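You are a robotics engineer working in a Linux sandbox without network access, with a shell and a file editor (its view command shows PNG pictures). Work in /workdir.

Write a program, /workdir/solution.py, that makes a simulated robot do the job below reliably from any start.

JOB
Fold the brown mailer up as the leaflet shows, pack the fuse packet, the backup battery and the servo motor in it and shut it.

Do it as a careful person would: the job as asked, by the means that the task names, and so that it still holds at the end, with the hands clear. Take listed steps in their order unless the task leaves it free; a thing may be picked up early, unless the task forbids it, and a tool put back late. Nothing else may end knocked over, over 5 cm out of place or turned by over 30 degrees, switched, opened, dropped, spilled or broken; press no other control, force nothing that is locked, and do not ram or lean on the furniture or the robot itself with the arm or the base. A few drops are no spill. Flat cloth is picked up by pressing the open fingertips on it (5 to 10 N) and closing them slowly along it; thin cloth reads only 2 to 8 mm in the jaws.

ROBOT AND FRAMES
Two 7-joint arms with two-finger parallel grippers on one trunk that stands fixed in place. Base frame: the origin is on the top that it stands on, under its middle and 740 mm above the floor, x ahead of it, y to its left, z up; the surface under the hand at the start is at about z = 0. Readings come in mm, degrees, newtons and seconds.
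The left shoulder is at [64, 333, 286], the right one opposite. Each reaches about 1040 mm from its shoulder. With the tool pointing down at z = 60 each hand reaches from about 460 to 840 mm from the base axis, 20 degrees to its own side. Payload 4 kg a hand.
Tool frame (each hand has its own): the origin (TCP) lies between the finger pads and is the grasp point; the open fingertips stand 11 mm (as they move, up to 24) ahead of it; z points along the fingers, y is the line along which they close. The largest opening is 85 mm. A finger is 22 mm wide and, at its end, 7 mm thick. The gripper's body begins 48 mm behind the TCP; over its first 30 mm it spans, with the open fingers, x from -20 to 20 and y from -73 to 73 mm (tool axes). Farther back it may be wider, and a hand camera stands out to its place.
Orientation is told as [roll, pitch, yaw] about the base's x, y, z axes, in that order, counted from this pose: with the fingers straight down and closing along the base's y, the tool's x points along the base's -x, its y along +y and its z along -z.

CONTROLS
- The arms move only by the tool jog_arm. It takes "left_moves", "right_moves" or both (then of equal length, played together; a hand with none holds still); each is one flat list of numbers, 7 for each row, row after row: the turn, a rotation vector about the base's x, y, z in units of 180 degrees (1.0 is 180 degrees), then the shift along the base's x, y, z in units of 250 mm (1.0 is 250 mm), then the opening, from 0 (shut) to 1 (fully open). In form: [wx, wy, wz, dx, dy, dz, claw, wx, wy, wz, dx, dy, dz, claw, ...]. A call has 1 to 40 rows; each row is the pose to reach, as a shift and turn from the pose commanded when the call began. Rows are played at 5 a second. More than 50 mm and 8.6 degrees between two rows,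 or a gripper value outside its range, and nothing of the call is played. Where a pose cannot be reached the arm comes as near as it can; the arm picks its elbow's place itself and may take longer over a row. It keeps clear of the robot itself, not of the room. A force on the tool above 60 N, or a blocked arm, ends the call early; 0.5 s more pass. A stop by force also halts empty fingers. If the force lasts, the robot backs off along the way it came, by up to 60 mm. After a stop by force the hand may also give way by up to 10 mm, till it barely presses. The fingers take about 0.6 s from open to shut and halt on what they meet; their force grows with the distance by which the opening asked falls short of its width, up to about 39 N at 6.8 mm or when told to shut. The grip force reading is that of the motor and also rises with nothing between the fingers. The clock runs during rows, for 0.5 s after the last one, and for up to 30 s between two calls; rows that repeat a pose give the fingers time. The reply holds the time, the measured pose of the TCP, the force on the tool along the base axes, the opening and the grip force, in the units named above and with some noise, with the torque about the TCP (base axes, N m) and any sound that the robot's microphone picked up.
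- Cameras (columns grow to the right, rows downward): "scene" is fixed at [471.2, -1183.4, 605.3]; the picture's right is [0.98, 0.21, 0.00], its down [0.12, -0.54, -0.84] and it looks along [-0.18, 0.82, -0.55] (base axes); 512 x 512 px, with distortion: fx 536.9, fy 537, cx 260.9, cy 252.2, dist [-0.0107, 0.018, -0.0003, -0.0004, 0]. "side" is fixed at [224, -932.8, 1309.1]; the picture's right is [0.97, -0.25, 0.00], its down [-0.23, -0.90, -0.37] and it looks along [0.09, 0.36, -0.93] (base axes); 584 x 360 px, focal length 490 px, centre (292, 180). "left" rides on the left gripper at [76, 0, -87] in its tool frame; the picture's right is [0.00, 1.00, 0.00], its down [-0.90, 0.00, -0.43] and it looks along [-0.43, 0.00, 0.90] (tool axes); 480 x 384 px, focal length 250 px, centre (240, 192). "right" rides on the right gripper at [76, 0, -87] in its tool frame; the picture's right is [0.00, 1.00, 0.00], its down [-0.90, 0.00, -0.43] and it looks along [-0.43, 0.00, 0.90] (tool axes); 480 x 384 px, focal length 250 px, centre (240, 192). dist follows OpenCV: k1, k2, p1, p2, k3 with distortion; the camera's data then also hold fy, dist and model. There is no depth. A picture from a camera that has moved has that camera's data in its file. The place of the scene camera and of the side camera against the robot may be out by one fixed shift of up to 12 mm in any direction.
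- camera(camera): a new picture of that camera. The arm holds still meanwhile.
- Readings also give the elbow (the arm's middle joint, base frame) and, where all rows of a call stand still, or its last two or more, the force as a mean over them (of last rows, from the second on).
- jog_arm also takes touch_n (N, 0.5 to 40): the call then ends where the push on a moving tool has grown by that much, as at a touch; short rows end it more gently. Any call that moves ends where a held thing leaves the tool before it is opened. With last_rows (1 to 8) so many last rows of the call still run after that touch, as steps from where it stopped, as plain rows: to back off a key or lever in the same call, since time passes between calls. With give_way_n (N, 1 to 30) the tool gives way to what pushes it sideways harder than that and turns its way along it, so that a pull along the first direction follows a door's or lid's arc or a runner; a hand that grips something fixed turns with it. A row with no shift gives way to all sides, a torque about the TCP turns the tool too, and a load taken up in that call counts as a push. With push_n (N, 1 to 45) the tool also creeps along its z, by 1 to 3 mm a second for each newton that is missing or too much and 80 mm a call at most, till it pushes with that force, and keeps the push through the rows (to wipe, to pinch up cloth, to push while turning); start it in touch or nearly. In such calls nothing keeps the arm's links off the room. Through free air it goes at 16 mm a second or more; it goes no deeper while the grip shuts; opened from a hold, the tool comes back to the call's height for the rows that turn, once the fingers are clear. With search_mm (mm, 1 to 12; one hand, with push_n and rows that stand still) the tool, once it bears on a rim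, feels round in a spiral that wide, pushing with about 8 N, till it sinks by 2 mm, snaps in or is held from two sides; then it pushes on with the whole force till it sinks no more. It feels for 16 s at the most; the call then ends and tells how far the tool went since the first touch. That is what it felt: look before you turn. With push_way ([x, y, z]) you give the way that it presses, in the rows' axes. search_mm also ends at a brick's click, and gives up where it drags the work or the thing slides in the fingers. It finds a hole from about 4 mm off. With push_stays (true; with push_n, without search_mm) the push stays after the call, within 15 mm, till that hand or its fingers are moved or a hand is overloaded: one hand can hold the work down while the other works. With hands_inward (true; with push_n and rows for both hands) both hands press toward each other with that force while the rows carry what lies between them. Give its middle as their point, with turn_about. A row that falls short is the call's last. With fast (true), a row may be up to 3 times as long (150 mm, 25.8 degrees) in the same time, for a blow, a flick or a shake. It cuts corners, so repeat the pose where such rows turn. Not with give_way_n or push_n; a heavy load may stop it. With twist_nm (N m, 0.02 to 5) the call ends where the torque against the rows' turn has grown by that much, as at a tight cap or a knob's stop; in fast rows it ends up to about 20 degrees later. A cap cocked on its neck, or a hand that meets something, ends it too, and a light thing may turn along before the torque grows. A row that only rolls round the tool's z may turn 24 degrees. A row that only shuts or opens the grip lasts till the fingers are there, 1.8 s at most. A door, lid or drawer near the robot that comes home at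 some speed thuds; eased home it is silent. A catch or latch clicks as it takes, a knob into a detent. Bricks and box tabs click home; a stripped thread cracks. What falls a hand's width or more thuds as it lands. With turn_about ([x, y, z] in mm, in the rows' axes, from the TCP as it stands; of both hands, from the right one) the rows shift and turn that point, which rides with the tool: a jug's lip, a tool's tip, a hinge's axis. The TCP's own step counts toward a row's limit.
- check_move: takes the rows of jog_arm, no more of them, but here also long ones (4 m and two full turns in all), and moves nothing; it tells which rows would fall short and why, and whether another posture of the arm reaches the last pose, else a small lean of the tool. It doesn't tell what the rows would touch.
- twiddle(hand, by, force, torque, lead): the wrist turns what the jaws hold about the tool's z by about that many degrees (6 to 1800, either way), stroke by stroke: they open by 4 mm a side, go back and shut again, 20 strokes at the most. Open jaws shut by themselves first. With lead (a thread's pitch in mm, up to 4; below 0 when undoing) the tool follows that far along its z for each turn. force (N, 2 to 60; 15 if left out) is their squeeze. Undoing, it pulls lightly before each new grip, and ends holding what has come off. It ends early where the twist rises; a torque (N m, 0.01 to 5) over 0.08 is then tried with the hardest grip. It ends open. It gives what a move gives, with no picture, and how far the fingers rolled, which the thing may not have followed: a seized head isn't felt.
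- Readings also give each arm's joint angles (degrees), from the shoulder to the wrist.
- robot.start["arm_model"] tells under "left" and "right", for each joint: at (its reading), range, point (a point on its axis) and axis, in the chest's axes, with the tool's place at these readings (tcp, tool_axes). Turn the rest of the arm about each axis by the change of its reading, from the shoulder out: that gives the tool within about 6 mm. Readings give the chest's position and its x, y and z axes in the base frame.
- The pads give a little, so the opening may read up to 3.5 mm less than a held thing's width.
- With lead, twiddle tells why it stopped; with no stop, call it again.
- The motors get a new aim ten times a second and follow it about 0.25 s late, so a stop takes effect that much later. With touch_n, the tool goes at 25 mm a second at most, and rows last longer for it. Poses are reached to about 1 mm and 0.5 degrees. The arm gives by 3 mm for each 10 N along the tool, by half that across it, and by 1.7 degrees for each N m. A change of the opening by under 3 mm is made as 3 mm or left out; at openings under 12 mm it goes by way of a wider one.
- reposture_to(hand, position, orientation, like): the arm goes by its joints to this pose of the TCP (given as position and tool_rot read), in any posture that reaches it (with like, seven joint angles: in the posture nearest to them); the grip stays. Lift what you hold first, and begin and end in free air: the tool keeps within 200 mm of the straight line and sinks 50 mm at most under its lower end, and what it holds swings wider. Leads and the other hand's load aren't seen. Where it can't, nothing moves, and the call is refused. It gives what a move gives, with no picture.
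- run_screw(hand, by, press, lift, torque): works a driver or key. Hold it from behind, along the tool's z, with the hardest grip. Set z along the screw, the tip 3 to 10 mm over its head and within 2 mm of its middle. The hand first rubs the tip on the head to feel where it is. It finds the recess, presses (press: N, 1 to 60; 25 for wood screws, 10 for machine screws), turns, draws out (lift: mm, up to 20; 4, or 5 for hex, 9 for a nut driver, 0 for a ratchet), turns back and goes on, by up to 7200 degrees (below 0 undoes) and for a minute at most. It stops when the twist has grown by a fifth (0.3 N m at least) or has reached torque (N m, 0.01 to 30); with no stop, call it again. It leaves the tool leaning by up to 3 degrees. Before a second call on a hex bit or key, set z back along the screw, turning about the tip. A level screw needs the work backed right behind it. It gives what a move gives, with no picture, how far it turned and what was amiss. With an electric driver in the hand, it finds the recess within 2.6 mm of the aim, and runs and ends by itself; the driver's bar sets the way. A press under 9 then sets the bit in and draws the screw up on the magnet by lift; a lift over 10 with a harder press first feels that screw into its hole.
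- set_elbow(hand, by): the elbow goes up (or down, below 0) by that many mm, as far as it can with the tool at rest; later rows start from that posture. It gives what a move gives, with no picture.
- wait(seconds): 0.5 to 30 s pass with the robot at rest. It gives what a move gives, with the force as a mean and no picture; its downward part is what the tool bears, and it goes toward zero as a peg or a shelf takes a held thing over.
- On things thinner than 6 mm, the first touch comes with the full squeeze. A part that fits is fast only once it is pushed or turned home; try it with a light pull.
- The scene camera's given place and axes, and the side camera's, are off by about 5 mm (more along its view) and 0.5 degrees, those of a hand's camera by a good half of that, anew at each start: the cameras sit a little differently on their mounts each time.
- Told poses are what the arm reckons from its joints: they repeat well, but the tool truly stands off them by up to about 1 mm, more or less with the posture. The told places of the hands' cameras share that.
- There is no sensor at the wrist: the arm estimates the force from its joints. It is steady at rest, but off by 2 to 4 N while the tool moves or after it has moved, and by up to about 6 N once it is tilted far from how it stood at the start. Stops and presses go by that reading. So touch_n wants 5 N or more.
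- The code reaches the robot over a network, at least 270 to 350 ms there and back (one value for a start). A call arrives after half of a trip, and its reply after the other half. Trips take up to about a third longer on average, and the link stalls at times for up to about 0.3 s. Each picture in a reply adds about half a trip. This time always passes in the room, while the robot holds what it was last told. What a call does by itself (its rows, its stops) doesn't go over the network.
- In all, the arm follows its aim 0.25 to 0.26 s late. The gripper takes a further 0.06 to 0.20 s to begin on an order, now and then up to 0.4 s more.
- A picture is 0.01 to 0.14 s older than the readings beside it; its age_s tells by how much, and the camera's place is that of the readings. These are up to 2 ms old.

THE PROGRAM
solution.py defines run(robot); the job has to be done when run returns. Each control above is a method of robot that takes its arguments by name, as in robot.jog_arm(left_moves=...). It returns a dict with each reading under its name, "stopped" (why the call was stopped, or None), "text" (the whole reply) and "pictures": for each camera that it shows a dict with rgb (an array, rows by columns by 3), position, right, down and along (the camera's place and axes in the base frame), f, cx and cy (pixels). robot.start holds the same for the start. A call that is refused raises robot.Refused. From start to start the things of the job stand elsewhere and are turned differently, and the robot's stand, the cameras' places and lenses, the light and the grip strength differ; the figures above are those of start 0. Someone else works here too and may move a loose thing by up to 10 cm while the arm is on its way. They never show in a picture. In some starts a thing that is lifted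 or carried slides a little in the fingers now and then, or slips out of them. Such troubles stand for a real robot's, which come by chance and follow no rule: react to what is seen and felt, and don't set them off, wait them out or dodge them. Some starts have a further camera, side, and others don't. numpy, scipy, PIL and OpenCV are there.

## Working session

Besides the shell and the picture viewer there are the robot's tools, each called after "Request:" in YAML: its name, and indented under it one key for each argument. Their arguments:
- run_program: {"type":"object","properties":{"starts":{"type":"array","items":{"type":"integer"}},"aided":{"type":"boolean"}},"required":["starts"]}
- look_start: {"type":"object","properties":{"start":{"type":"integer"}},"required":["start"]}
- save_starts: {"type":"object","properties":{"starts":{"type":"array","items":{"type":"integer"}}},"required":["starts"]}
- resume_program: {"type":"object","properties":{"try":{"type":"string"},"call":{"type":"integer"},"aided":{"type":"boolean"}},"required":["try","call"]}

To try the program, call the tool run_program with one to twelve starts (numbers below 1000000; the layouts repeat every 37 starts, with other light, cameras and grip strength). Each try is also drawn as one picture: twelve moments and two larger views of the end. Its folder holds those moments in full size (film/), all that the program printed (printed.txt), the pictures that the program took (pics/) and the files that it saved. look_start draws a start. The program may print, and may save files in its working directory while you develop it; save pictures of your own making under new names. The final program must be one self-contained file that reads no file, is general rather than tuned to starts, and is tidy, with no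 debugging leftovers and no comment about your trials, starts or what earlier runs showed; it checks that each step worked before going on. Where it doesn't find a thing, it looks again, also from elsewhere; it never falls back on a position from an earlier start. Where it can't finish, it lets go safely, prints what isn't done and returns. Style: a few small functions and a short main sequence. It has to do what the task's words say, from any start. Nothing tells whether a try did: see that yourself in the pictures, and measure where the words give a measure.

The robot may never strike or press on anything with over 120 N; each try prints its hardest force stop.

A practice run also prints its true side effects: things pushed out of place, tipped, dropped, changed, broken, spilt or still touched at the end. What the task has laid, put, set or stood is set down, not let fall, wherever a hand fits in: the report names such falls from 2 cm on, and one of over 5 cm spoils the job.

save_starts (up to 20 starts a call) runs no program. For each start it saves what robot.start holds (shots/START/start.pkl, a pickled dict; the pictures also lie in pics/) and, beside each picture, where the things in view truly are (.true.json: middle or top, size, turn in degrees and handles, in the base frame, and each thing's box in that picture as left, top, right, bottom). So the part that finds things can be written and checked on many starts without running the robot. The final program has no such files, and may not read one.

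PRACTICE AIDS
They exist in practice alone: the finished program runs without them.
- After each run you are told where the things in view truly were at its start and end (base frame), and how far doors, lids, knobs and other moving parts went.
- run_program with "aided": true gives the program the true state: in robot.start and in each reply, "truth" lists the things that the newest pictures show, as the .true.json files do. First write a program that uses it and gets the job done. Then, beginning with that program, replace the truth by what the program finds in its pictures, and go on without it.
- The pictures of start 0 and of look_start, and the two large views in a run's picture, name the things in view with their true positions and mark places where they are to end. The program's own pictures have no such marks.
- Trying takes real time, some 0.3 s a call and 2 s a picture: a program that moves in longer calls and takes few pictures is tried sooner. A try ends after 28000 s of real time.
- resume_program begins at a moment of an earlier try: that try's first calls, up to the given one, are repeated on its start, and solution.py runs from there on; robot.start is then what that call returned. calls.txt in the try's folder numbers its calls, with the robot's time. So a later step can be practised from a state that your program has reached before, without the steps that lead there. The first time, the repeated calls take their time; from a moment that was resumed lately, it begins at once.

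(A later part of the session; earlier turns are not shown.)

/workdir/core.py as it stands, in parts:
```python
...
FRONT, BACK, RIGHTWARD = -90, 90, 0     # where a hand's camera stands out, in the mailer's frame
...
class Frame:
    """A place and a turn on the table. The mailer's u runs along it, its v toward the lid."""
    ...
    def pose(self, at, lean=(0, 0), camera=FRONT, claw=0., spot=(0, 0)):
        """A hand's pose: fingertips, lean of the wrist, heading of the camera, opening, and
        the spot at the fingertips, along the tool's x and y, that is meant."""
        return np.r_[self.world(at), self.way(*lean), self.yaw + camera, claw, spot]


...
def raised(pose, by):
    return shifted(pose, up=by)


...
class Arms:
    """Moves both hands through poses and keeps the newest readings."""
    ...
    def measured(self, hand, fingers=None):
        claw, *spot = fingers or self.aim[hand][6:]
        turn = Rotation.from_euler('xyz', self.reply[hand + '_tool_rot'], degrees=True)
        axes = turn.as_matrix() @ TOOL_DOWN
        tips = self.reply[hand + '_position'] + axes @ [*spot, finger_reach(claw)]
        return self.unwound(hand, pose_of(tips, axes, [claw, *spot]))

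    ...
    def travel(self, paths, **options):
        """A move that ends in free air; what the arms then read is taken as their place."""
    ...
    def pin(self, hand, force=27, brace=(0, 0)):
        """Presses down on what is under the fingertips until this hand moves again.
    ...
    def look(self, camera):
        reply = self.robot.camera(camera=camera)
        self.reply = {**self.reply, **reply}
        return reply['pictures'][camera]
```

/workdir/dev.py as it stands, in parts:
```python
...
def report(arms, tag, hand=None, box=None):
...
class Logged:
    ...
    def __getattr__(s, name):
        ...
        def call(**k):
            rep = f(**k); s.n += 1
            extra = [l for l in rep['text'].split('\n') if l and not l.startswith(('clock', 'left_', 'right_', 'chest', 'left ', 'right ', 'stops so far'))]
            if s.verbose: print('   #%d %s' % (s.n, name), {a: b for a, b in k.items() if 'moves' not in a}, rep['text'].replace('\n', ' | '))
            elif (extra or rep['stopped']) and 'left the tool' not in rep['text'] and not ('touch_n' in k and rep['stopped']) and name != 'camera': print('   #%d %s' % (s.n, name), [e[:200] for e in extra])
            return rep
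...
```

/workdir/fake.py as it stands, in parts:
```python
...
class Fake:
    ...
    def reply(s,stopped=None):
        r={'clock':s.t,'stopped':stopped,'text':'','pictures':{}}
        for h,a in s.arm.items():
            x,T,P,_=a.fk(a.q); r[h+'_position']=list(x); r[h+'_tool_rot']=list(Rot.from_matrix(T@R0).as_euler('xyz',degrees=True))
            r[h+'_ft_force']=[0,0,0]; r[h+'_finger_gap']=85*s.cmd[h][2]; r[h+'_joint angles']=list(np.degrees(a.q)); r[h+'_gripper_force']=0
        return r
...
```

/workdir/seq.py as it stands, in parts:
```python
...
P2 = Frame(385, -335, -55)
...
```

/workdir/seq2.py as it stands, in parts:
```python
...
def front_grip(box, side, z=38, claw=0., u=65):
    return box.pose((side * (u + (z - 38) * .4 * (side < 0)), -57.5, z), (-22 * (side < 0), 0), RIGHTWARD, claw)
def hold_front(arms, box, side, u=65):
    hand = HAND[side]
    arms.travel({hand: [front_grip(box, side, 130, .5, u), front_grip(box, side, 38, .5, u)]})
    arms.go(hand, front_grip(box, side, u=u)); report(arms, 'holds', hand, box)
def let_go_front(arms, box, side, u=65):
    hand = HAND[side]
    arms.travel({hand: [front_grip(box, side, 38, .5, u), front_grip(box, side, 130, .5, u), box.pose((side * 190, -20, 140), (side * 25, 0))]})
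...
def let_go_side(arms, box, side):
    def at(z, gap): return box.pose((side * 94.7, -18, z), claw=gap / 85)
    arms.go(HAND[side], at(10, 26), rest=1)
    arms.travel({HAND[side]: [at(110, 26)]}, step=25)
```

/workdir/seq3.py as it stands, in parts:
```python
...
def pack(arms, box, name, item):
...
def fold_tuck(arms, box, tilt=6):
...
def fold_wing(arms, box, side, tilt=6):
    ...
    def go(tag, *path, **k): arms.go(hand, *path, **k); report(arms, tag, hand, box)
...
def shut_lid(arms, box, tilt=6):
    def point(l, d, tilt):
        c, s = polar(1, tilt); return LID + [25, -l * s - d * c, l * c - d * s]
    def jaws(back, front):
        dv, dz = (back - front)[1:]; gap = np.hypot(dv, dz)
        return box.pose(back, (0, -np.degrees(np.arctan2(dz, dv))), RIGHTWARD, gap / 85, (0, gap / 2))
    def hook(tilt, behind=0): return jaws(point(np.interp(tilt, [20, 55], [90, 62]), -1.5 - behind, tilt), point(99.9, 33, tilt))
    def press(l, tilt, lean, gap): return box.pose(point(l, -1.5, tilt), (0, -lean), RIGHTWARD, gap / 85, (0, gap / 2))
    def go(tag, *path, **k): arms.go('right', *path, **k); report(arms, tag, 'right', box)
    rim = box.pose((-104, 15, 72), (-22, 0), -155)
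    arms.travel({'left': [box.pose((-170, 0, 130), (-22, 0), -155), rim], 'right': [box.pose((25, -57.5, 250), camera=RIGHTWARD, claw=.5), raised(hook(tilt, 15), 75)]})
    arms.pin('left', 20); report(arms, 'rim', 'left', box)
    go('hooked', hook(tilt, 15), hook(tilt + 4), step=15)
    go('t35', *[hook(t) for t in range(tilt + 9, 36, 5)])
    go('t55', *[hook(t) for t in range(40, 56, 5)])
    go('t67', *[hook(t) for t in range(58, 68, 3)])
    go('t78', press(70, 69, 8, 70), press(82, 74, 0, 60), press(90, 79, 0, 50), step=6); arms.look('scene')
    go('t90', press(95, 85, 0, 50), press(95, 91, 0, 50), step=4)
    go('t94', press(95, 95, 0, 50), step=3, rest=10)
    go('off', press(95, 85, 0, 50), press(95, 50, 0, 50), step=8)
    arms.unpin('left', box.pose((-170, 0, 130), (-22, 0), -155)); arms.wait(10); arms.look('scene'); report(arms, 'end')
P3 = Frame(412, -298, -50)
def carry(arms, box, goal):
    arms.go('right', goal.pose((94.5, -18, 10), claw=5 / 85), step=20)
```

```bash
cd /workdir && cat runs/047_start33/calls.txt | tail -12 | cut -c1-260; ls runs/047_start33 runs/047_start33/film; cat mont.py; cat tf2.py; cat fake.py
```

```text
94 287.8 s jog_arm
95 289.3 s jog_arm
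96 290.6 s jog_arm
97 294.4 s jog_arm
98 296.1 s jog_arm
99 297.6 s jog_arm
100 299.3 s jog_arm
101 301.1 s jog_arm
102 302.4 s jog_arm
103 305.5 s jog_arm
104 306.9 s jog_arm
105 311.9 s jog_arm
runs/047_start33:
calls.txt
film
film.png
printed.txt
solution.py

runs/047_start33/film:
00_276s.png
01_276s.png
02_294s.png
03_294s.png
04_294s.png
05_294s.png
06_312s.png
07_312s.png
08_312s.png
09_312s.png
10_312s.png
11_312s.png
import sys, numpy as np
from PIL import Image, ImageDraw
def montage(files, out, cols=3, scale=1.0, crop=None, labels=None):
    ims=[]
    for i,f in enumerate(files):
        im=Image.open(f).convert('RGB') if isinstance(f,str) else Image.fromarray(f)
        if crop: im=im.crop(crop)
        im=im.resize((int(im.width*scale),int(im.height*scale)),Image.LANCZOS)
        d=ImageDraw.Draw(im); d.text((3,3),labels[i] if labels else (f[-32:] if isinstance(f,str) else str(i)),fill=(255,255,0))
        ims.append(im)
    w=max(i.width for i in ims);h=max(i.height for i in ims)
    rows=(len(ims)+cols-1)//cols
    M=Image.new('RGB',(w*cols,h*rows))
    for k,im in enumerate(ims): M.paste(im,((k%cols)*w,(k//cols)*h))
    M.save(out)
if __name__=='__main__':
    out=sys.argv[1]; cols=int(sys.argv[2]); scale=float(sys.argv[3])
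    montage(sys.argv[4:],out,cols,scale)
"""offline check of a resumed program: tf2.py"""
import sys, fake, tab, numpy as np, solution as S
f=fake.Fake(33, len(sys.argv)>1)
S.wall_report=lambda *a,**k: print('--',a[3]) if len(sys.argv)>1 else None
S.report=lambda *a,**k: print('--',a[1]) if len(sys.argv)>1 else None
a=S.Arms(f); v=f.verbose; f.verbose=False
a.travel(eval(open('tf2.init').read(),vars(S))); f.verbose=v
f.start=dict(f.reply()); S.run(f); print('t',f.t)
"""kinematic stand-in for the robot: reach, joint limits, clearances"""
import pickle, numpy as np
from scipy.spatial.transform import Rotation as Rot
R0=np.diag([-1.,1,-1])
def rv(w): 
    t=np.linalg.norm(w)
    if t<1e-12: return np.eye(3)
    k=w/t; K=np.array([[0,-k[2],k[1]],[k[2],0,-k[0]],[-k[1],k[0],0]]); return np.eye(3)+np.sin(t)*K+(1-np.cos(t))*K@K
class Arm:
    def __init__(s,m):
        s.at=np.radians(m['at']); s.q=s.at.copy(); s.lim=np.radians(m['range']); s.P=np.array(m['point'])+[0,0,285.6]; s.A=np.array(m['axis'])
        s.tcp=np.array(m['tcp'])+[0,0,285.6]; s.T=Rot.from_matrix(np.array(m['tool_axes']).T).as_matrix()
    def fk(s,q):
        R=np.eye(3); t=np.zeros(3); P=[];A=[]
        for i in range(7):
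            P.append(R@s.P[i]+t); A.append(R@s.A[i]); Ri=rv(s.A[i]*(q[i]-s.at[i])); t=R@(s.P[i]-Ri@s.P[i])+t; R=R@Ri
        return R@s.tcp+t,R@s.T,np.array(P),np.array(A)
    def ik(s,p,R,n=12):
        q=s.q.copy()
        for it in range(n):
            x,T,P,A=s.fk(q); e=np.r_[p-x,200*Rot.from_matrix(R@T.T).as_rotvec()]
            J=np.vstack([np.cross(A,x-P).T,200*A.T]); Ji=J.T@np.linalg.inv(J@J.T+25*np.eye(6))
            z=np.zeros(7); z[2]=-.1*q[2] if it<3 else 0
            q=np.clip(q+np.clip(Ji@e+z-Ji@(J@z),-.3,.3),s.lim[:,0],s.lim[:,1])
            if it>3 and np.abs(e).max()<.05: break
        s.q=q; x,T,P,A=s.fk(q); return np.linalg.norm(p-x),np.degrees(Rot.from_matrix(R@T.T).magnitude())
    def balls(s,claw):
        x,T,P,A=s.fk(s.q); g=claw*42.5; B=[]
        for sg in(1,-1): B+=[(0,sg*(g+3),12,11),(0,sg*(g+5),-8,12),(0,sg*(g*.75+14),-32,20),(0,sg*(g*.55+30),-65,22)]
        B+=[(0,0,-70,25),(0,0,-110,40),(-42,0,-95,16),(-42,0,-118,16),(78,0,-100,20),(55,0,-120,12),(58,0,-152,25),(58,30,-152,22),(58,-30,-152,22),(0,0,-160,40),(0,0,-210,42),(0,0,-260,45)]
        B=np.array(B,float); out=[np.c_[x+B[:,:3]@T.T,B[:,3]]]
        for a,b,r in((P[5],P[3],48),(P[3],P[1],52),(P[1],P[1]*[1,1,0],50)):
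            out.append(np.c_[np.linspace(a,b,8),np.full(8,r)])
        return np.vstack(out)
class Fake:
    class Refused(Exception): pass
    def __init__(s,start,verbose=True):
        s.start=pickle.load(open(f'shots/{start}/start.pkl','rb')); s.arm={h:Arm(s.start['arm_model'][h]) for h in('left','right')}
        s.cmd={h:s.arm[h].fk(s.arm[h].q)[:2]+(1.,) for h in s.arm}; s.t=0; s.verbose=verbose; s.log=[]; s.n=0
    def reply(s,stopped=None):
        r={'clock':s.t,'stopped':stopped,'text':'','pictures':{}}
        for h,a in s.arm.items():
            x,T,P,_=a.fk(a.q); r[h+'_position']=list(x); r[h+'_tool_rot']=list(Rot.from_matrix(T@R0).as_euler('xyz',degrees=True))
            r[h+'_ft_force']=[0,0,0]; r[h+'_finger_gap']=85*s.cmd[h][2]; r[h+'_joint angles']=list(np.degrees(a.q)); r[h+'_gripper_force']=0
        return r
    def wait(s,seconds): s.t+=seconds+.4; return s.reply()
    def camera(s,camera): s.t+=.5; r=s.reply(); r['pictures']={camera:None}; return r
    def jog_arm(s,left_moves=None,right_moves=None,touch_n=None,**k):
        mv={h:np.reshape(m,(-1,7)) for h,m in(('left',left_moves),('right',right_moves)) if m is not None}; c0=dict(s.cmd); s.n+=1
        N=len(next(iter(mv.values()))); assert N<=40; worst={h:(0,0) for h in mv}; gap=(1e9,); stopped=None; Q={h:[] for h in mv}; low=1e9; base=1e9
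        for i in range(N):
            for h,m in mv.items():
                p=c0[h][0]+m[i,3:6]*250; R=rv(m[i,:3]*np.pi)@c0[h][1]; d=np.linalg.norm(p-s.cmd[h][0])
                assert d<=50.01 and np.degrees(Rot.from_matrix(R@s.cmd[h][1].T).magnitude())<=8.61
                if touch_n:
                    s.t+=max(0,d/25-.2)
                    if (p+R[:,2]*(24-13*m[i,6]**2))[2]<1: stopped='touch'
                s.cmd[h]=(p,R,m[i,6]); worst[h]=np.maximum(worst[h],s.arm[h].ik(p,R)); Q[h].append(np.degrees(s.arm[h].q))
            L,Rr=(s.arm[h].balls(s.cmd[h][2]) for h in('left','right'))
            D=np.linalg.norm(L[:,None,:3]-Rr[None,:,:3],axis=2)-L[:,None,3]-Rr[None,:,3]
            if D.min()<gap[0]: gap=(round(D.min()),)+tuple(int(v) for v in np.unravel_index(D.argmin(),D.shape))
            for X in(L,Rr): low=min(low,(X[:20,2]-X[:20,3])[[2,3,6,7,10,11,12,13,14,15,16]].min())
            base=min(base,(np.linalg.norm(Rr[:20,None,:3]-Rr[None,-12:,:3],axis=2)-Rr[:20,None,3]-Rr[None,-12:,3]).min())
            s.t+=.2
            if stopped: break
        s.t+=.9
        msg=''
        for h in mv:
            q=np.array(Q[h]); bad='  <<<<< SHORT %s'%np.round(worst[h]) if max(worst[h])>1 else ''
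            msg+=f' {h[0]}: J4 {q[:,3].min():.0f}..{q[:,3].max():.0f} J5 {q[:,4].min():.0f}..{q[:,4].max():.0f} J6 {q[:,5].min():.0f}..{q[:,5].max():.0f} J7 {q[:,6].min():.0f}..{q[:,6].max():.0f}{bad}'
        warn='SHORT' in msg or gap[0]<25 or low<0 or base<25
        s.log.append(warn)
        if s.verbose or warn: print(f'[{s.n} t={s.t:.0f}]{msg} gap {gap} low {low:.0f} self {base:.0f}')
        return s.reply(stopped)
```

View /workdir/runs/047_start33/film.png

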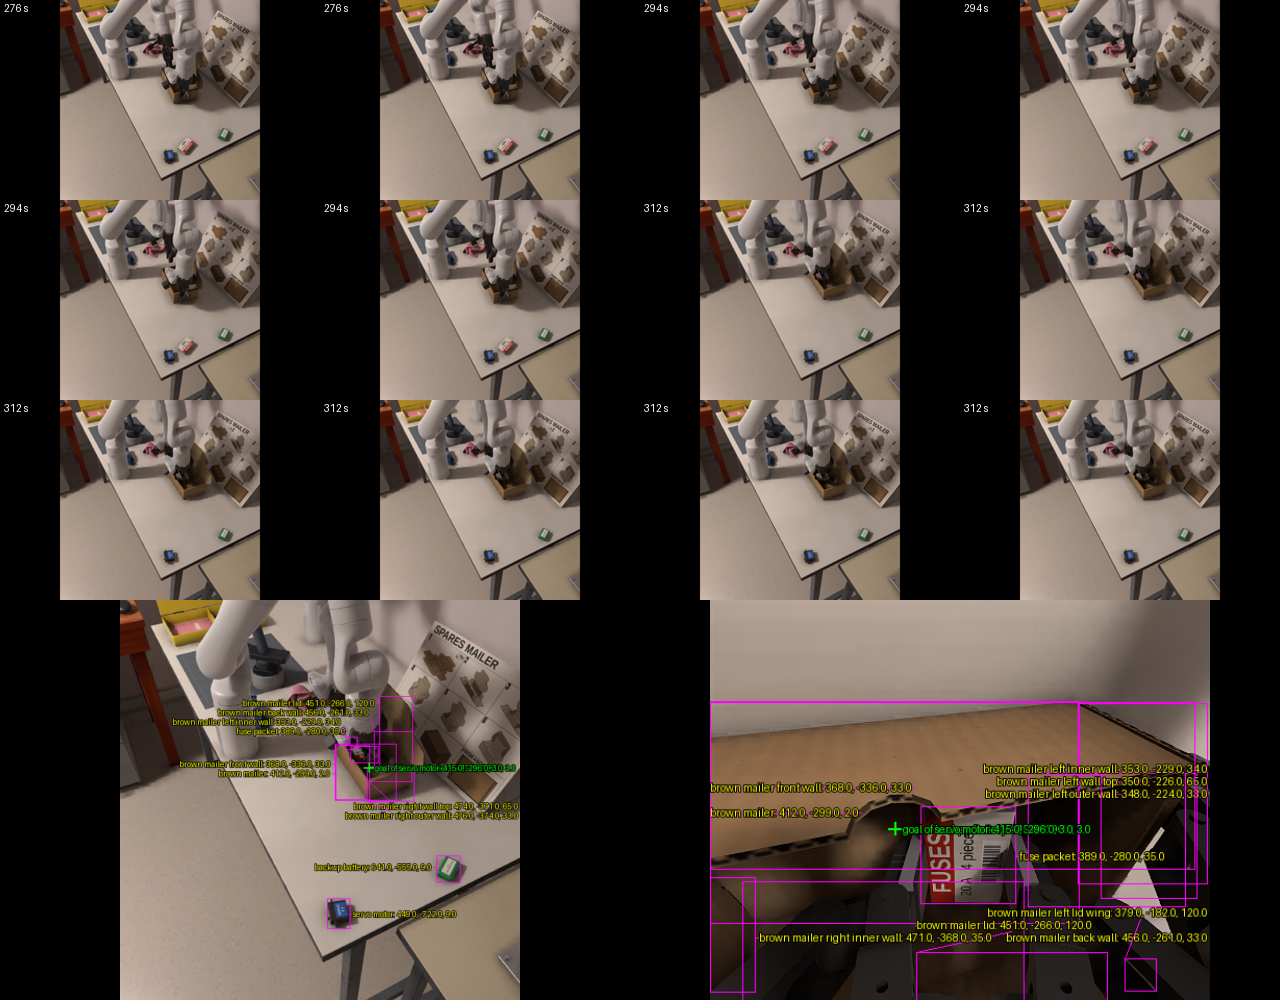

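```bash
cd /workdir && cat > res.py <<'EOF'
def run(robot):
    robot = Logged(robot); arms = Arms(robot); box = P2
    arms.aim['left'] = box.pose((-94.7, -18, 12), claw=26 / 85); arms.aim['right'] = box.pose((94.5, -18, 10), claw=5 / 85)
    robot.verbose = True
    let_go_side(arms, box, -1); arms.travel({'left': [P3.pose((-230, -20, 140), (-25, 0))]})
    print(arms.aim)
EOF
cat core.py dev.py seq.py seq2.py seq3.py res.py > solution.py; cat tf2.init; python3 tf2.py v
```

```text
{'right':[P2.pose((94.5,-18,10))],'left':[P2.pose((-94.7,-18,12))]}
[2 t=4] l: J4 56..56 J5 -3..-2 J6 63..63 J7 80..80 gap (78, 7, 3) low 46 self 208
   #1 jog_arm {} 
[3 t=6] l: J4 50..55 J5 -2..-1 J6 66..75 J7 79..79 gap (57, 20, 23) low 46 self 208
   #2 jog_arm {} 
[4 t=8] l: J4 67..116 J5 0..14 J6 20..61 J7 54..77 gap (77, 20, 31) low 46 self 208
   #3 jog_arm {} 
{'left': array([ 248.8, -134.7,  140. ,  -16.1,   19.2, -140. ,    0. ,    0. ,    0. ]), 'right': array([ 424.5, -422.7,   10. ,    0. ,    0. , -145. ,    0.1,    0. ,    0. ])}
t 8.000000000000002
```

Request:
resume_program:
  try: "runs/046_start33"
  call: 95
  aided: true

```text
start 33: the program ran to its end; ended at 296 s after 3 calls; force stops 0; side effects: spares mailer right side is still touched; spares mailer right inner is still touched; picture: runs/048_start33/film.png
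truly, at the start (base frame, mm): brown mailer middle [318.0, -444.0, 2.0], turned -69.0 degrees; fuse packet middle [503.0, -657.0, 9.0], turned -113.0 degrees; brown mailer inside top [322.0, -442.0, 3.0], turned -69.0 degrees; backup battery middle [641.0, -555.0, 9.0], turned -105.0 degrees; servo motor middle [449.0, -722.0, 9.0], turned 118.0 degrees; leaflet middle [607.0, -165.0, 133.0], turned -42.0 degrees; brown mailer right back ear middle [443.0, -526.0, 2.0], turned to 0.0 degrees (shut 90.0, open 0.0); brown mailer right lid wing middle [523.0, -485.0, 2.0], turned to 0.0 degrees (shut 90.0, open 0.0); brown mailer right outer wall middle [364.0, -565.0, 2.0], turned to -0.0 degrees (shut 90.0, open 0.0); brown mailer back wall middle [402.0, -412.0, 2.0], turned to -0.0 degrees (shut 90.0, open 0.0); brown mailer right wall top middle [376.0, -598.0, 2.0], turned to 0.0 degrees (shut 90.0, open 0.0); brown mailer lid middle [484.0, -382.0, 2.0], turned to -0.0 degrees (shut 90.0, open 0.0); brown mailer right inner wall middle [388.0, -630.0, 2.0], turned to 0.0 degrees (shut 90.0, open 0.0); brown mailer right front ear middle [278.0, -587.0, 2.0], turned to -0.0 degrees (shut 90.0, open 0.0); brown mailer tuck flap middle [562.0, -352.0, 2.0], turned to -0.0 degrees (shut 90.0, open 0.0); brown mailer front wall middle [235.0, -475.0, 2.0], turned to 0.0 degrees (shut 90.0, open 0.0)
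truly, at the end (base frame, mm): brown mailer middle [385.0, -335.0, 2.0], turned -55.0 degrees; fuse packet middle [503.0, -657.0, 9.0], turned -113.0 degrees; brown mailer inside top [388.0, -333.0, 3.0], turned -55.0 degrees; backup battery middle [641.0, -555.0, 9.0], turned -105.0 degrees; servo motor middle [449.0, -722.0, 9.0], turned 118.0 degrees; brown mailer right front ear middle [413.0, -431.0, 33.0], turned to 89.5 degrees (shut 90.0, open 0.0); brown mailer right outer wall middle [441.0, -416.0, 34.0], turned to 89.7 degrees (shut 90.0, open 0.0); brown mailer right inner wall middle [438.0, -410.0, 35.0], turned to 100.0 degrees (shut 90.0, open 0.0); brown mailer right wall top middle [439.0, -413.0, 66.0], turned to 80.4 degrees (shut 90.0, open 0.0); brown mailer right back ear middle [466.0, -394.0, 33.0], turned to 89.5 degrees (shut 90.0, open 0.0); brown mailer left wall top middle [330.0, -257.0, 65.0], turned to 80.0 degrees (shut 90.0, open 0.0); brown mailer left lid wing middle [364.0, -215.0, 120.0], turned to -0.3 degrees (shut 90.0, open 0.0); brown mailer left inner wall middle [333.0, -260.0, 35.0], turned to 99.3 degrees (shut 90.0, open 0.0); brown mailer left outer wall middle [329.0, -254.0, 33.0], turned to 89.6 degrees (shut 90.0, open 0.0); brown mailer front wall middle [338.0, -368.0, 33.0], turned to 89.9 degrees (shut 90.0, open 0.0); brown mailer left front ear middle [304.0, -275.0, 32.0], turned to 89.5 degrees (shut 90.0, open 0.0)
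truly, parts that move: brown mailer right back ear turns from 90 (shut) to 0 (open) degrees: 0 at the start, 0 to 89.6 on the way, 89.5 at the end; brown mailer right lid wing turns from 90 (shut) to 0 (open) degrees: 0 at the start, 0 to 0 on the way, -0 at the end; brown mailer right outer wall turns from 90 (shut) to 0 (open) degrees: -0 at the start, -0 to 89.9 on the way, 89.7 at the end; brown mailer back wall turns from 90 (shut) to 0 (open) degrees: -0 at the start, -0 to -0 on the way, -0 at the end; brown mailer right wall top turns from 90 (shut) to 0 (open) degrees: 0 at the start, 0 to 80.4 on the way, 80.4 at the end; brown mailer lid turns from 90 (shut) to 0 (open) degrees: -0 at the start, -0 to -0 on the way, -0 at the end; brown mailer right inner wall turns from 90 (shut) to 0 (open) degrees: 0 at the start, 0 to 100 on the way, 100 at the end; brown mailer right front ear turns from 90 (shut) to 0 (open) degrees: -0 at the start, -0 to 89.6 on the way, 89.5 at the end
 right_position: [424.6, -423.5, 33.6] | right_tool_rot: [0.0, 0.0, 34.9] | right_ft_force: [0.5, -0.9, -2.0] | right_wrist_torque: [0.08, 0.15, -0.09] | right_finger_gap: 9.3 | right_gripper_force: 18.2 | right_joint angles: [16.4, 42.2, 44.8, 120.9, -50.5, 37.8, -81.5] | right_elbow: [336.1, -256.0, 594.1] | left joints allow a turn about the tool's z of: [120.0, -270.0] | chest position: [0.2, 0.1, 285.8] | chest axes: [[1.0, 0.0, 0.0], [0.0, 1.0, 0.0], [0.0, 0.0, 1.0]]
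   #2 jog_arm {} clock: 294.4 | left_position: [316.5, -267.6, 133.2] | left_tool_rot: [-0.2, 0.0, 35.0] | left_ft_force: [-0.1, 1.4, -2.0] | left_wrist_torque: [-0.12, 0.04, 0.08] | left_finger_gap: 26.4 | left_gripper_force: 0.0 | left_joint angles: [76.8, 56.5, 27.4, 50.7, -23.3, 76.8, 89.7] | left_elbow: [146.9, -12.0, 515.0] | right_position: [424.6, -423.5, 33.6] | right_tool_rot: [0.0, 0.0, 34.9] | right_ft_force: [0.7, -1.1, -2.0] | right_wrist_torque: [0.1, 0.17, -0.1] | right_finger_gap: 9.3 | right_gripper_force: 17.6 | right_joint angles: [16.4, 42.2, 44.8, 120.9, -50.5, 37.8, -81.5] | right_elbow: [336.1, -256.0, 594.1] | left joints allow a turn about the tool's z of: [20.0, -280.0] | chest position: [0.2, 0.1, 285.8] | chest axes: [[1.0, 0.0, 0.0], [0.0, 1.0, 0.0], [0.0, 0.0, 1.0]]
   #3 jog_arm {} clock: 296.1 | left_position: [314.2, -264.6, 133.9] | left_tool_rot: [-0.9, -0.1, 35.1] | left_ft_force: [0.7, 0.8, -0.4] | left_wrist_torque: [-0.09, 0.09, 0.21] | left_finger_gap: 20.4 | left_gripper_force: 0.0 | left_joint angles: [77.4, 55.4, 27.6, 53.2, -23.0, 75.0, 89.9] | left_elbow: [141.9, -8.1, 521.9] | left hand out of reach, approached as far as the arm can: row 1 (row 1: the arm would meet the other arm; short by 28.0 mm and 4.0 degrees) | right_position: [424.6, -423.5, 33.6] | right_tool_rot: [0.0, 0.0, 34.9] | right_ft_force: [0.6, -1.0, -2.0] | right_wrist_torque: [0.09, 0.16, -0.09] | right_finger_gap: 9.3 | right_gripper_force: 18.0 | right_joint angles: [16.4, 42.2, 44.8, 120.9, -50.5, 37.8, -81.5] | right_elbow: [336.1, -256.0, 594.1] | left joints allow a turn about the tool's z of: [100.0, -280.0] | chest position: [0.2, 0.1, 285.8] | chest axes: [[1.0, 0.0, 0.0], [0.0, 1.0, 0.0], [0.0, 0.0, 1.0]]
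     resync left [  65.6 -130.2  -30.1   15.5  -18.5   -4.9    0.     0.     0. ]
{'left': array([ 314.5, -264.9,  109.9,   -0.6,    0.7, -144.9,    0. ,    0. ,    0. ]), 'right': array([ 424.5, -422.7,   10. ,    0. ,    0. , -145. ,    0.1,    0. ,    0. ])}
```

```bash
cd /workdir && python3 - <<'EOF'
s=open('dev.py').read()
s=s.replace("""extra = [l for l in rep['text'].split('\\n') if l and not l.startswith(('clock', 'left_', 'right_', 'chest', 'left ', 'right ', 'stops so far'))]""","""extra = [l for l in rep['text'].split('\\n') if l and not l.startswith(('clock', 'left_', 'right_', 'chest', 'left joints', 'right joints', 'stops so far'))]""")
open('dev.py','w').write(s)
EOF
cat > res.py <<'EOF'
def run(robot):
    robot = Logged(robot); arms = Arms(robot); box = P2
    arms.aim['left'] = box.pose((-94.7, -18, 12), claw=26 / 85); arms.aim['right'] = box.pose((94.5, -18, 10), claw=5 / 85)
    r = robot.set_elbow(hand='right', by=100); print(r['right_elbow'], r['right_joint angles'], r['clock'], r['right_position'])
    let_go_side(arms, box, -1); arms.travel({'left': [P3.pose((-230, -20, 140), (-25, 0))]})
    carry(arms, box, P3); box = P3; let_go_side(arms, box, 1); report(arms, 'P3')
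    arms.travel({'right': [box.pose((150, -30, 140))]})
    for name, item in (('fuse packet', Frame(503, -657, -113)), ('backup battery', Frame(641, -555, -105)), ('servo motor', Frame(449, -722, 118))):
        pack(arms, box, name, item)
    arms.look('right'); arms.travel({'right': [box.pose((60, -60, 140), (0, 0), RIGHTWARD)]})
    r = arms.reply; print(r['right_elbow'], r['right_joint angles'], r['left_elbow'], r['left_joint angles'])
    hold_front(arms, box, 1, 45)
    fold_tuck(arms, box); fold_wing(arms, box, -1); arms.look('scene')
EOF
cat core.py dev.py seq.py seq2.py seq3.py res.py > solution.py; cat >> fake.py <<'EOF'
    def set_elbow(s,hand,by): r=s.reply(); r.update(right_elbow=0,left_elbow=0); return r
EOF
sed -i "s/r={'clock':s.t,'stopped':stopped,'text':'','pictures':{}}/r={'clock':s.t,'stopped':stopped,'text':'','pictures':{},'right_elbow':0,'left_elbow':0}/" fake.py; python3 tf2.py | tail -20
```

```text
0 [np.float64(-13.359725960794368), np.float64(35.358812900676426), np.float64(1.4858334551557304), np.float64(119.76578599364964), np.float64(-2.051059460299647), np.float64(24.90267961055646), np.float64(-128.60579518263495)] 3.0999999999999996 [np.float64(424.4582364372809), np.float64(-422.4342440416492), np.float64(33.99999999972161)]
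32.0 0
32.0
fuse packet None
29.0 0
29.0
backup battery None
37.0 0
37.0
servo motor None
0 [np.float64(-12.445285425876849), np.float64(16.70438255952977), np.float64(-4.483475587910592), np.float64(116.62984849122823), np.float64(1.7734454763277205), np.float64(46.73160875173463), np.float64(-43.10384316932488)] 0 [np.float64(84.35436361452425), np.float64(22.10786702030852), np.float64(13.043433113314293), np.float64(115.99256746190558), np.float64(14.141515215662823), np.float64(19.831737794364244), np.float64(54.3356145101728)]
t 102.40000000000066
```

Request:
resume_program:
  try: "runs/046_start33"
  call: 95
  aided: true

```text
start 33: the program ran to its end; ended at 396 s after 42 calls; force stops 0; side effects: spares mailer front is still touched; picture: runs/049_start33/film.png
truly, at the start (base frame, mm): brown mailer middle [318.0, -444.0, 2.0], turned -69.0 degrees; fuse packet middle [503.0, -657.0, 9.0], turned -113.0 degrees; brown mailer inside top [322.0, -442.0, 3.0], turned -69.0 degrees; backup battery middle [641.0, -555.0, 9.0], turned -105.0 degrees; servo motor middle [449.0, -722.0, 9.0], turned 118.0 degrees; leaflet middle [607.0, -165.0, 133.0], turned -42.0 degrees; brown mailer right back ear middle [443.0, -526.0, 2.0], turned to 0.0 degrees (shut 90.0, open 0.0); brown mailer right lid wing middle [523.0, -485.0, 2.0], turned to 0.0 degrees (shut 90.0, open 0.0); brown mailer right outer wall middle [364.0, -565.0, 2.0], turned to -0.0 degrees (shut 90.0, open 0.0); brown mailer back wall middle [402.0, -412.0, 2.0], turned to -0.0 degrees (shut 90.0, open 0.0); brown mailer right wall top middle [376.0, -598.0, 2.0], turned to 0.0 degrees (shut 90.0, open 0.0); brown mailer lid middle [484.0, -382.0, 2.0],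 turned to -0.0 degrees (shut 90.0, open 0.0); brown mailer right inner wall middle [388.0, -630.0, 2.0], turned to 0.0 degrees (shut 90.0, open 0.0); brown mailer right front ear middle [278.0, -587.0, 2.0], turned to -0.0 degrees (shut 90.0, open 0.0); brown mailer tuck flap middle [562.0, -352.0, 2.0], turned to -0.0 degrees (shut 90.0, open 0.0); brown mailer front wall middle [235.0, -475.0, 2.0], turned to 0.0 degrees (shut 90.0, open 0.0)
truly, at the end (base frame, mm): brown mailer middle [413.0, -298.0, 2.0], turned -50.0 degrees; fuse packet middle [374.0, -255.0, 12.0], turned -140.0 degrees; brown mailer inside top [416.0, -295.0, 3.0], turned -50.0 degrees; backup battery middle [446.0, -340.0, 12.0], turned -140.0 degrees; servo motor middle [411.0, -297.0, 12.0], turned 41.0 degrees; brown mailer front wall middle [368.0, -335.0, 33.0], turned to 89.9 degrees (shut 90.0, open 0.0); brown mailer right front ear middle [449.0, -391.0, 32.0], turned to 89.5 degrees (shut 90.0, open 0.0); brown mailer right wall top middle [474.0, -371.0, 65.0], turned to 79.5 degrees (shut 90.0, open 0.0); brown mailer right inner wall middle [471.0, -368.0, 35.0], turned to 99.8 degrees (shut 90.0, open 0.0); brown mailer right outer wall middle [476.0, -373.0, 33.0], turned to 89.6 degrees (shut 90.0, open 0.0); brown mailer left lid wing middle [380.0, -215.0, 118.0], turned to 96.5 degrees (shut 90.0, open 0.0); brown mailer right back ear middle [498.0, -350.0, 32.0], turned to 89.5 degrees (shut 90.0, open 0.0); brown mailer left wall top middle [351.0, -225.0, 65.0], turned to 80.1 degrees (shut 90.0, open 0.0); brown mailer back wall middle [457.0, -261.0, 33.0], turned to 89.6 degrees (shut 90.0, open 0.0); brown mailer left outer wall middle [349.0, -222.0, 33.0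], turned to 89.6 degrees (shut 90.0, open 0.0); brown mailer lid middle [452.0, -264.0, 120.0], turned to 6.5 degrees (shut 90.0, open 0.0)
truly, parts that move: brown mailer right back ear turns from 90 (shut) to 0 (open) degrees: 0 at the start, 0 to 89.6 on the way, 89.5 at the end; brown mailer right lid wing turns from 90 (shut) to 0 (open) degrees: 0 at the start, 0 to 0 on the way, -0 at the end; brown mailer right outer wall turns from 90 (shut) to 0 (open) degrees: -0 at the start, -0 to 89.9 on the way, 89.6 at the end; brown mailer back wall turns from 90 (shut) to 0 (open) degrees: -0 at the start, -0 to 90.3 on the way, 89.6 at the end; brown mailer right wall top turns from 90 (shut) to 0 (open) degrees: 0 at the start, 0 to 80.4 on the way, 79.5 at the end; brown mailer lid turns from 90 (shut) to 0 (open) degrees: -0 at the start, -0 to 10.8 on the way, 6.5 at the end; brown mailer right inner wall turns from 90 (shut) to 0 (open) degrees: 0 at the start, 0 to 100 on the way, 99.8 at the end; brown mailer right front ear turns from 90 (shut) to 0 (open) degrees: -0 at the start, -0 to 89.6 on the way, 89.5 at the end
ck=89 front=90 lid=8 RBE=90 RFE=90 RIW=100 ROW=90 RWT=80
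     resync right [ 0.2 -1.6 -0.  -0.   0.  -0.2  0.   0.   0. ]
gripped t307 [412, -298, 2] -50.0 front=90 LFE=90 LIW=99 LOW=90 LWT=80 lid=8 RFE=90 | r [ 333 -160    6] F[ 0  0 -2]
36.0 15.3
36.0
set t313 [412, -298, 2] -50.0 back=89 front=90 LFE=90 LIW=99 LOW=90 LWT=80 lid=8 RFE=90 RIW=100 RWT=80 | r [-53   0  13] F[ 2 -2  0]
fuse packet (array([-53.,  -1.,  12.]), -91.0, 0)
gripped t322 [412, -298, 2] -50.0 LFE=90 LIW=99 LOW=90 LWT=80 lid=8 RBE=90 ROW=90 RWT=80 | r [343  10   5] F[ 1  0 -2]
32.7 14.7
32.7
set t329 [412, -298, 2] -50.0 back=89 front=90 LFE=90 LIW=99 lid=8 RBE=90 RFE=90 RIW=100 ROW=90 RWT=80 | r [52  1 12] F[ 1  0 -1]
backup battery (array([51., -1., 12.]), -89.0, 0)
gripped t339 [412, -298, 2] -50.0 back=89 front=90 LFE=90 LIW=99 LOW=90 LWT=80 lid=8 | r [ 347 -244    5] F[ 0  0 -1]
40.8 14.9
40.8
set t346 [412, -298, 2] -50.0 back=89 front=90 LFE=90 LIW=99 LOW=90 LWT=80 RBE=90 RFE=90 RIW=100 ROW=90 RWT=80 | r [-1  0  7] F[ 0  1 -1]
servo motor (array([-1., -0., 12.]), 91.0, 0)
[181.1, -331.9, 688.9] [1.9, 16.6, 13.4, 117.1, -5.4, 46.9, -35.2] [136.1, 185.1, 674.0] [64.2, 23.1, -13.6, 115.4, 41.7, 24.5, 28.6]
holds t357 [413, -298, 2] -50.0 back=89 front=90 LFE=90 LIW=99 LWT=80 lid=8 RBE=90 RIW=100 ROW=90 RWT=80 | r [ 44 -57  37] F[1 1 0] gap 2.7
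tuck held t365 [413, -298, 2] -50.0 back=89 front=90 LFE=90 lid=6 RBE=90 RIW=100 ROW=90 RWT=80 | l [-60  43 210] F[-1  1 -1] gap 2.7
tuck t374 [413, -297, 2] -50.0 front=90 LIW=99 LLW=-16 LOW=90 LWT=80 lid=9 RBE=90 RIW=100 ROW=90 RWT=80 tuck=126 | l [-60  21 150] F[ 1 -1  3] gap 3.3
tuck free t382 [413, -298, 2] -50.0 back=89 front=90 LFE=90 LIW=99 LLW=-4 lid=8 RBE=90 RIW=100 ROW=90 RWT=80
     resync left [-1.1  0.1 -1.2  0.4  0.1 -0.2  0.   0.   0. ]
w30 t386 [411, -298, 2] -49.0 back=90 front=90 LIW=99 LLW=23 LOW=90 LWT=80 lid=11 RBE=90 RIW=100 ROW=90 RWT=80 | l [-129   63  113] F[-2  3 -1]
w90 t388 [413, -298, 2] -50.0 front=90 LFE=90 LIW=99 LLW=92 LOW=90 LWT=80 lid=10 RBE=90 RIW=100 ROW=90 RWT=80 | l [-94  41 112] F[-4  3 -2]
w150 t389 [414, -298, 2] -51.0 front=90 LIW=99 LLW=147 LOW=90 LWT=80 lid=6 RBE=90 RIW=100 ROW=90 RWT=80 tuck=68 | l [-63  46 112] F[-3  1  0] gap 22.5
w170 t394 [414, -298, 2] -51.0 front=90 LIW=99 LLW=168 LOW=90 LWT=80 lid=6 RBE=90 RIW=100 ROW=90 RWT=80 tuck=68 | l [-59  51 112] F[-3  0 -1] gap 9.6
wing free t396 [412, -298, 2] -50.0 back=90 front=90 LIW=99 LLW=96 LOW=90 LWT=80 lid=6 RBE=90 RIW=100 ROW=90 RWT=80
```

```bash
cd /workdir && tail -3 runs/049_start33/calls.txt; head -5 runs/049_start33/printed.txt; cat > res.py <<'EOF'
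def run(robot):
    robot = Logged(robot); arms = Arms(robot); box = P3
    arms.aim['right'] = front_grip(box, 1, u=45); arms.aim['left'] = arms.measured('left', [45 / 85, 0, 0])
    let_go_front(arms, box, 1, 45)
    arms.travel({'left': [box.pose((-160, -60, 130), (-25, 0), RIGHTWARD)]})
    hold_front(arms, box, -1, 45)
    fold_wing(arms, box, 1)
    arms.travel({'left': [front_grip(box, -1, 38, .5, 45), front_grip(box, -1, 100, .5, 45), box.pose((-170, -60, 130), (-22, 0), RIGHTWARD)]})
    arms.look('scene'); report(arms, 'wings')
    shut_lid(arms, box)
EOF
cat core.py dev.py seq.py seq2.py seq3.py res.py > solution.py; echo "{'right':[front_grip(P3,1,u=45)],'left':[P3.pose((-170,36,112),(-45,0),RIGHTWARD)]}" > tf2.init; python3 tf2.py | tail
```

```text
135 393.6 s jog_arm
136 395.6 s jog_arm
137 396.0 s camera
   #1 set_elbow ['right hand out of reach, approached as far as the arm can: row 1']
[317.0, -318.0, 619.1] [4.1, 37.2, 26.1, 120.5, -33.0, 29.2, -98.4] 291.1 [424.7, -423.4, 33.7]
     resync left [ 1.  -0.3  1.2 -0.3  0.4  0.2  0.   0.   0. ]
P3 t301 [412, -298, 2] -50.0 back=89 front=90 lid=8 RBE=90 RFE=90 RIW=100 ROW=90 RWT=80
     resync right [ 0.2 -1.6 -0.  -0.   0.  -0.2  0.   0.   0. ]
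     resync left [ 2.7 -3.2 20.   0.  -0.   0.   0.   0.   0. ]
t 74.90000000000023
```

Request:
resume_program:
  try: "runs/049_start33"
  call: 136
  aided: true

```text
start 33: the program ran to its end; ended at 471 s after 28 calls; force stops 0; side effects: spares mailer lid is still touched; picture: runs/050_start33/film.png
truly, at the start (base frame, mm): brown mailer middle [318.0, -444.0, 2.0], turned -69.0 degrees; fuse packet middle [503.0, -657.0, 9.0], turned -113.0 degrees; brown mailer inside top [322.0, -442.0, 3.0], turned -69.0 degrees; backup battery middle [641.0, -555.0, 9.0], turned -105.0 degrees; servo motor middle [449.0, -722.0, 9.0], turned 118.0 degrees; leaflet middle [607.0, -165.0, 133.0], turned -42.0 degrees; brown mailer right back ear middle [443.0, -526.0, 2.0], turned to 0.0 degrees (shut 90.0, open 0.0); brown mailer right lid wing middle [523.0, -485.0, 2.0], turned to 0.0 degrees (shut 90.0, open 0.0); brown mailer right outer wall middle [364.0, -565.0, 2.0], turned to -0.0 degrees (shut 90.0, open 0.0); brown mailer back wall middle [402.0, -412.0, 2.0], turned to -0.0 degrees (shut 90.0, open 0.0); brown mailer right wall top middle [376.0, -598.0, 2.0], turned to 0.0 degrees (shut 90.0, open 0.0); brown mailer lid middle [484.0, -382.0, 2.0], turned to -0.0 degrees (shut 90.0, open 0.0); brown mailer right inner wall middle [388.0, -630.0, 2.0], turned to 0.0 degrees (shut 90.0, open 0.0); brown mailer right front ear middle [278.0, -587.0, 2.0], turned to -0.0 degrees (shut 90.0, open 0.0); brown mailer tuck flap middle [562.0, -352.0, 2.0], turned to -0.0 degrees (shut 90.0, open 0.0); brown mailer front wall middle [235.0, -475.0, 2.0], turned to 0.0 degrees (shut 90.0, open 0.0)
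truly, at the end (base frame, mm): brown mailer middle [412.0, -289.0, 2.0], turned -52.0 degrees; fuse packet middle [377.0, -247.0, 12.0], turned -142.0 degrees; backup battery middle [443.0, -335.0, 12.0], turned -142.0 degrees; servo motor middle [410.0, -291.0, 12.0], turned 39.0 degrees; brown mailer lid middle [422.0, -282.0, 98.0], turned to 51.9 degrees (shut 90.0, open 0.0); brown mailer tuck flap middle [365.0, -326.0, 123.0], turned to 54.9 degrees (shut 90.0, open 0.0); brown mailer right lid wing middle [462.0, -357.0, 80.0], turned to 97.6 degrees (shut 90.0, open 0.0); brown mailer right wall top middle [471.0, -364.0, 65.0], turned to 78.9 degrees (shut 90.0, open 0.0); brown mailer left lid wing middle [358.0, -224.0, 80.0], turned to 96.4 degrees (shut 90.0, open 0.0); brown mailer left wall top middle [354.0, -214.0, 65.0], turned to 80.4 degrees (shut 90.0, open 0.0); brown mailer back wall middle [457.0, -254.0, 33.0], turned to 91.2 degrees (shut 90.0, open 0.0); brown mailer right inner wall middle [469.0, -361.0, 35.0], turned to 100.4 degrees (shut 90.0, open 0.0); brown mailer right outer wall middle [473.0, -367.0, 33.0], turned to 89.7 degrees (shut 90.0, open 0.0); brown mailer right back ear middle [496.0, -345.0, 31.0], turned to 89.5 degrees (shut 90.0, open 0.0); brown mailer front wall middle [367.0, -325.0, 33.0], turned to 89.7 degrees (shut 90.0, open 0.0); brown mailer left outer wall middle [352.0, -212.0, 33.0], turned to 89.6 degrees (shut 90.0, open 0.0)
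truly, parts that move: brown mailer right back ear turns from 90 (shut) to 0 (open) degrees: 0 at the start, 0 to 89.6 on the way, 89.5 at the end; brown mailer right lid wing turns from 90 (shut) to 0 (open) degrees: 0 at the start, 0 to 172 on the way, 97.6 at the end; brown mailer right outer wall turns from 90 (shut) to 0 (open) degrees: -0 at the start, -0 to 89.9 on the way, 89.7 at the end; brown mailer back wall turns from 90 (shut) to 0 (open) degrees: -0 at the start, -0 to 91.2 on the way, 91.2 at the end; brown mailer right wall top turns from 90 (shut) to 0 (open) degrees: 0 at the start, 0 to 80.4 on the way, 78.9 at the end; brown mailer lid turns from 90 (shut) to 0 (open) degrees: -0 at the start, -0 to 82.2 on the way, 51.9 at the end; brown mailer right inner wall turns from 90 (shut) to 0 (open) degrees: 0 at the start, 0 to 100.4 on the way, 100.4 at the end; brown mailer right front ear turns from 90 (shut) to 0 (open) degrees: -0 at the start, -0 to 89.6 on the way, 89.5 at the end
     resync left [ 0.  -1.5  0.7 -0.2  0.1 -0.1  0.   0.   0. ]
holds t406 [410, -295, 2] -50.0 back=88 front=90 LFE=90 LIW=99 LLW=99 LOW=90 LWT=80 lid=5 RFE=90 RWT=79 | l [-46 -57  38] F[0 1 1] gap 3.3
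w30 t412 [409, -297, 2] -51.0 front=90 LFE=90 LIW=99 LLW=99 LOW=90 LWT=80 RBE=90 RIW=100 RLW=32 ROW=90 RWT=79 | r [128  63 113] F[3 0 0]
w90 t414 [410, -295, 2] -50.0 front=90 LFE=90 LIW=99 LOW=90 LWT=80 lid=5 RBE=90 RIW=100 RLW=91 ROW=90 RWT=79 | r [ 93  43 111] F[3 0 0]
w150 t415 [407, -295, 2] -50.0 front=90 LFE=90 LIW=99 LOW=90 LWT=80 lid=4 RBE=90 RIW=100 RLW=145 ROW=90 RWT=79 | r [ 64  48 111] F[6 0 0] gap 21.9
w170 t420 [407, -296, 2] -51.0 front=90 LFE=90 LIW=99 LOW=90 LWT=80 lid=4 RBE=90 RIW=100 RLW=172 RWT=79 tuck=54 | r [ 59  53 112] F[7 0 1] gap 7.5
wing free t422 [410, -295, 2] -50.0 back=88 front=90 LFE=90 LIW=99 LLW=99 LOW=90 LWT=80 RBE=90 RLW=98 ROW=90 RWT=79
wings t424 [413, -291, 2] -53.0 LFE=90 LIW=99 LLW=91 LOW=90 LWT=80 RBE=90 RFE=90 RIW=100 RLW=98 ROW=90 RWT=79
rim t435 [413, -289, 2] -52.0 back=89 front=90 LFE=90 LIW=99 LLW=91 LOW=90 LWT=80 lid=7 RLW=98 RWT=79 tuck=54 | l [-103   16   65] F[-2  3 20]
hooked t438 [413, -289, 2] -52.0 back=91 front=90 LFE=90 LIW=99 LLW=91 LOW=90 LWT=80 lid=15 RLW=98 RWT=79 tuck=54 | r [ 24  47 153] F[1 1 0]
t35 t440 [413, -289, 2] -52.0 back=91 front=90 LFE=90 LIW=99 LLW=94 LOW=90 LWT=80 lid=38 RLW=98 RWT=79 tuck=55 | r [ 24  18 130] F[1 1 2]
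t55 t442 [413, -289, 2] -52.0 back=91 LFE=90 LIW=99 LLW=96 LOW=90 LWT=80 lid=57 RIW=100 RLW=98 RWT=79 tuck=55 | r [ 24  11 102] F[1 0 3]
t67 t444 [413, -289, 2] -52.0 back=91 LFE=90 LIW=99 LLW=100 LOW=90 LWT=80 lid=68 RIW=100 RLW=98 RWT=79 tuck=55 | r [24  4 90] F[1 2 2]
t78 t447 [412, -289, 2] -52.0 front=90 LFE=90 LIW=99 LLW=103 LOW=90 LWT=80 lid=72 RIW=100 RLW=98 RWT=79 tuck=55 | r [ 24 -27  83] F[2 2 1]
t90 t449 [412, -289, 2] -52.0 front=90 LFE=90 LIW=99 LLW=105 LOW=90 LWT=80 lid=81 RIW=100 RLW=98 RWT=79 tuck=55 | r [ 24 -32  72] F[-3  3 19]
t94 t453 [412, -289, 2] -52.0 front=90 LFE=90 LIW=99 LLW=110 LOW=90 LWT=80 lid=82 RIW=100 RLW=98 RWT=79 tuck=55 | r [ 24 -28  68] F[-6  5 25]
off t457 [412, -289, 2] -52.0 back=91 LFE=90 LIW=99 LLW=108 LOW=90 LWT=80 lid=81 RIW=100 RLW=98 RWT=79 tuck=55 | r [ 25 -12 127] F[1 1 0]
     resync left [-1.4  1.3  5.3  0.8 -0.8 -0.   0.   0.   0. ]
end t470 [412, -289, 2] -52.0 back=91 front=90 LLW=96 LWT=80 lid=52 RBE=90 RIW=100 RLW=98 ROW=90 RWT=79 tuck=55
```

```bash
cd /workdir && sed -n 116,126p runs/049_start33/calls.txt; python3 - <<'EOF'
s=open('seq3.py').read()
s=s.replace("RIGHTWARD, gap / 85, (0, gap / 2))","RIGHTWARD, gap / 85, (0, -gap / 2))")
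old=s[s.index("    arms.travel({'left': [box.pose((-170, 0, 130), (-22, 0), -155), rim], 'right'"):s.index("    go('hooked'")]
new="""    arms.travel({'left': [box.pose((-170, 0, 130), (-22, 0), -155), rim]})
    arms.pin('left', 20); report(arms, 'rim', 'left', box)
    def front(v, z, lean): return box.pose((40, v, z), (0, -lean), RIGHTWARD, .35)
    arms.travel({'right': [front(-57.5, 38, 0), front(-57.5, 45, 20), front(-75, 100, 25), front(-90, 240, 0), raised(hook(tilt, 15), 75)]}, step=30)
    report(arms, 'over', 'right', box)
"""
s=s.replace(old,new)
open('seq3.py','w').write(s)
EOF
cat > res.py <<'EOF'
def run(robot):
    robot = Logged(robot); arms = Arms(robot); box = P3
    arms.aim['right'] = arms.measured('right', [47 / 85, 0, 0]); arms.aim['left'] = arms.measured('left', [0, 0, 0])
    arms.travel({'right': [box.pose((190, -40, 140), (25, 0), RIGHTWARD, .5)]})
    arms.travel({'left': [box.pose((-160, -60, 130), (-25, 0), RIGHTWARD)]})
    hold_front(arms, box, -1, 45)
    fold_wing(arms, box, 1)
    let_go_front(arms, box, -1, 45)
    arms.travel({'right': [box.pose((170, -70, 130), (20, 0), RIGHTWARD, .5)]})
    hold_front(arms, box, 1, 40)
    fold_tuck(arms, box); fold_wing(arms, box, -1)
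    shut_lid(arms, box)
EOF
cat core.py dev.py seq.py seq2.py seq3.py res.py > solution.py; echo "{'right':[P3.pose((0,0,130))],'left':[P3.pose((-230,-20,140),(-25,0))]}" > tf2.init; python3 tf2.py | tail
```

```text
116 337.3 s jog_arm
117 339.3 s jog_arm
118 343.9 s jog_arm
119 346.2 s jog_arm
120 348.0 s jog_arm
121 350.1 s jog_arm
122 350.5 s camera
123 354.1 s jog_arm
124 355.8 s jog_arm
125 357.4 s jog_arm
126 363.0 s jog_arm
     resync left [ 2.7 -3.2 20.  -0.   0.   0.   0.   0.   0. ]
t 119.10000000000076
```

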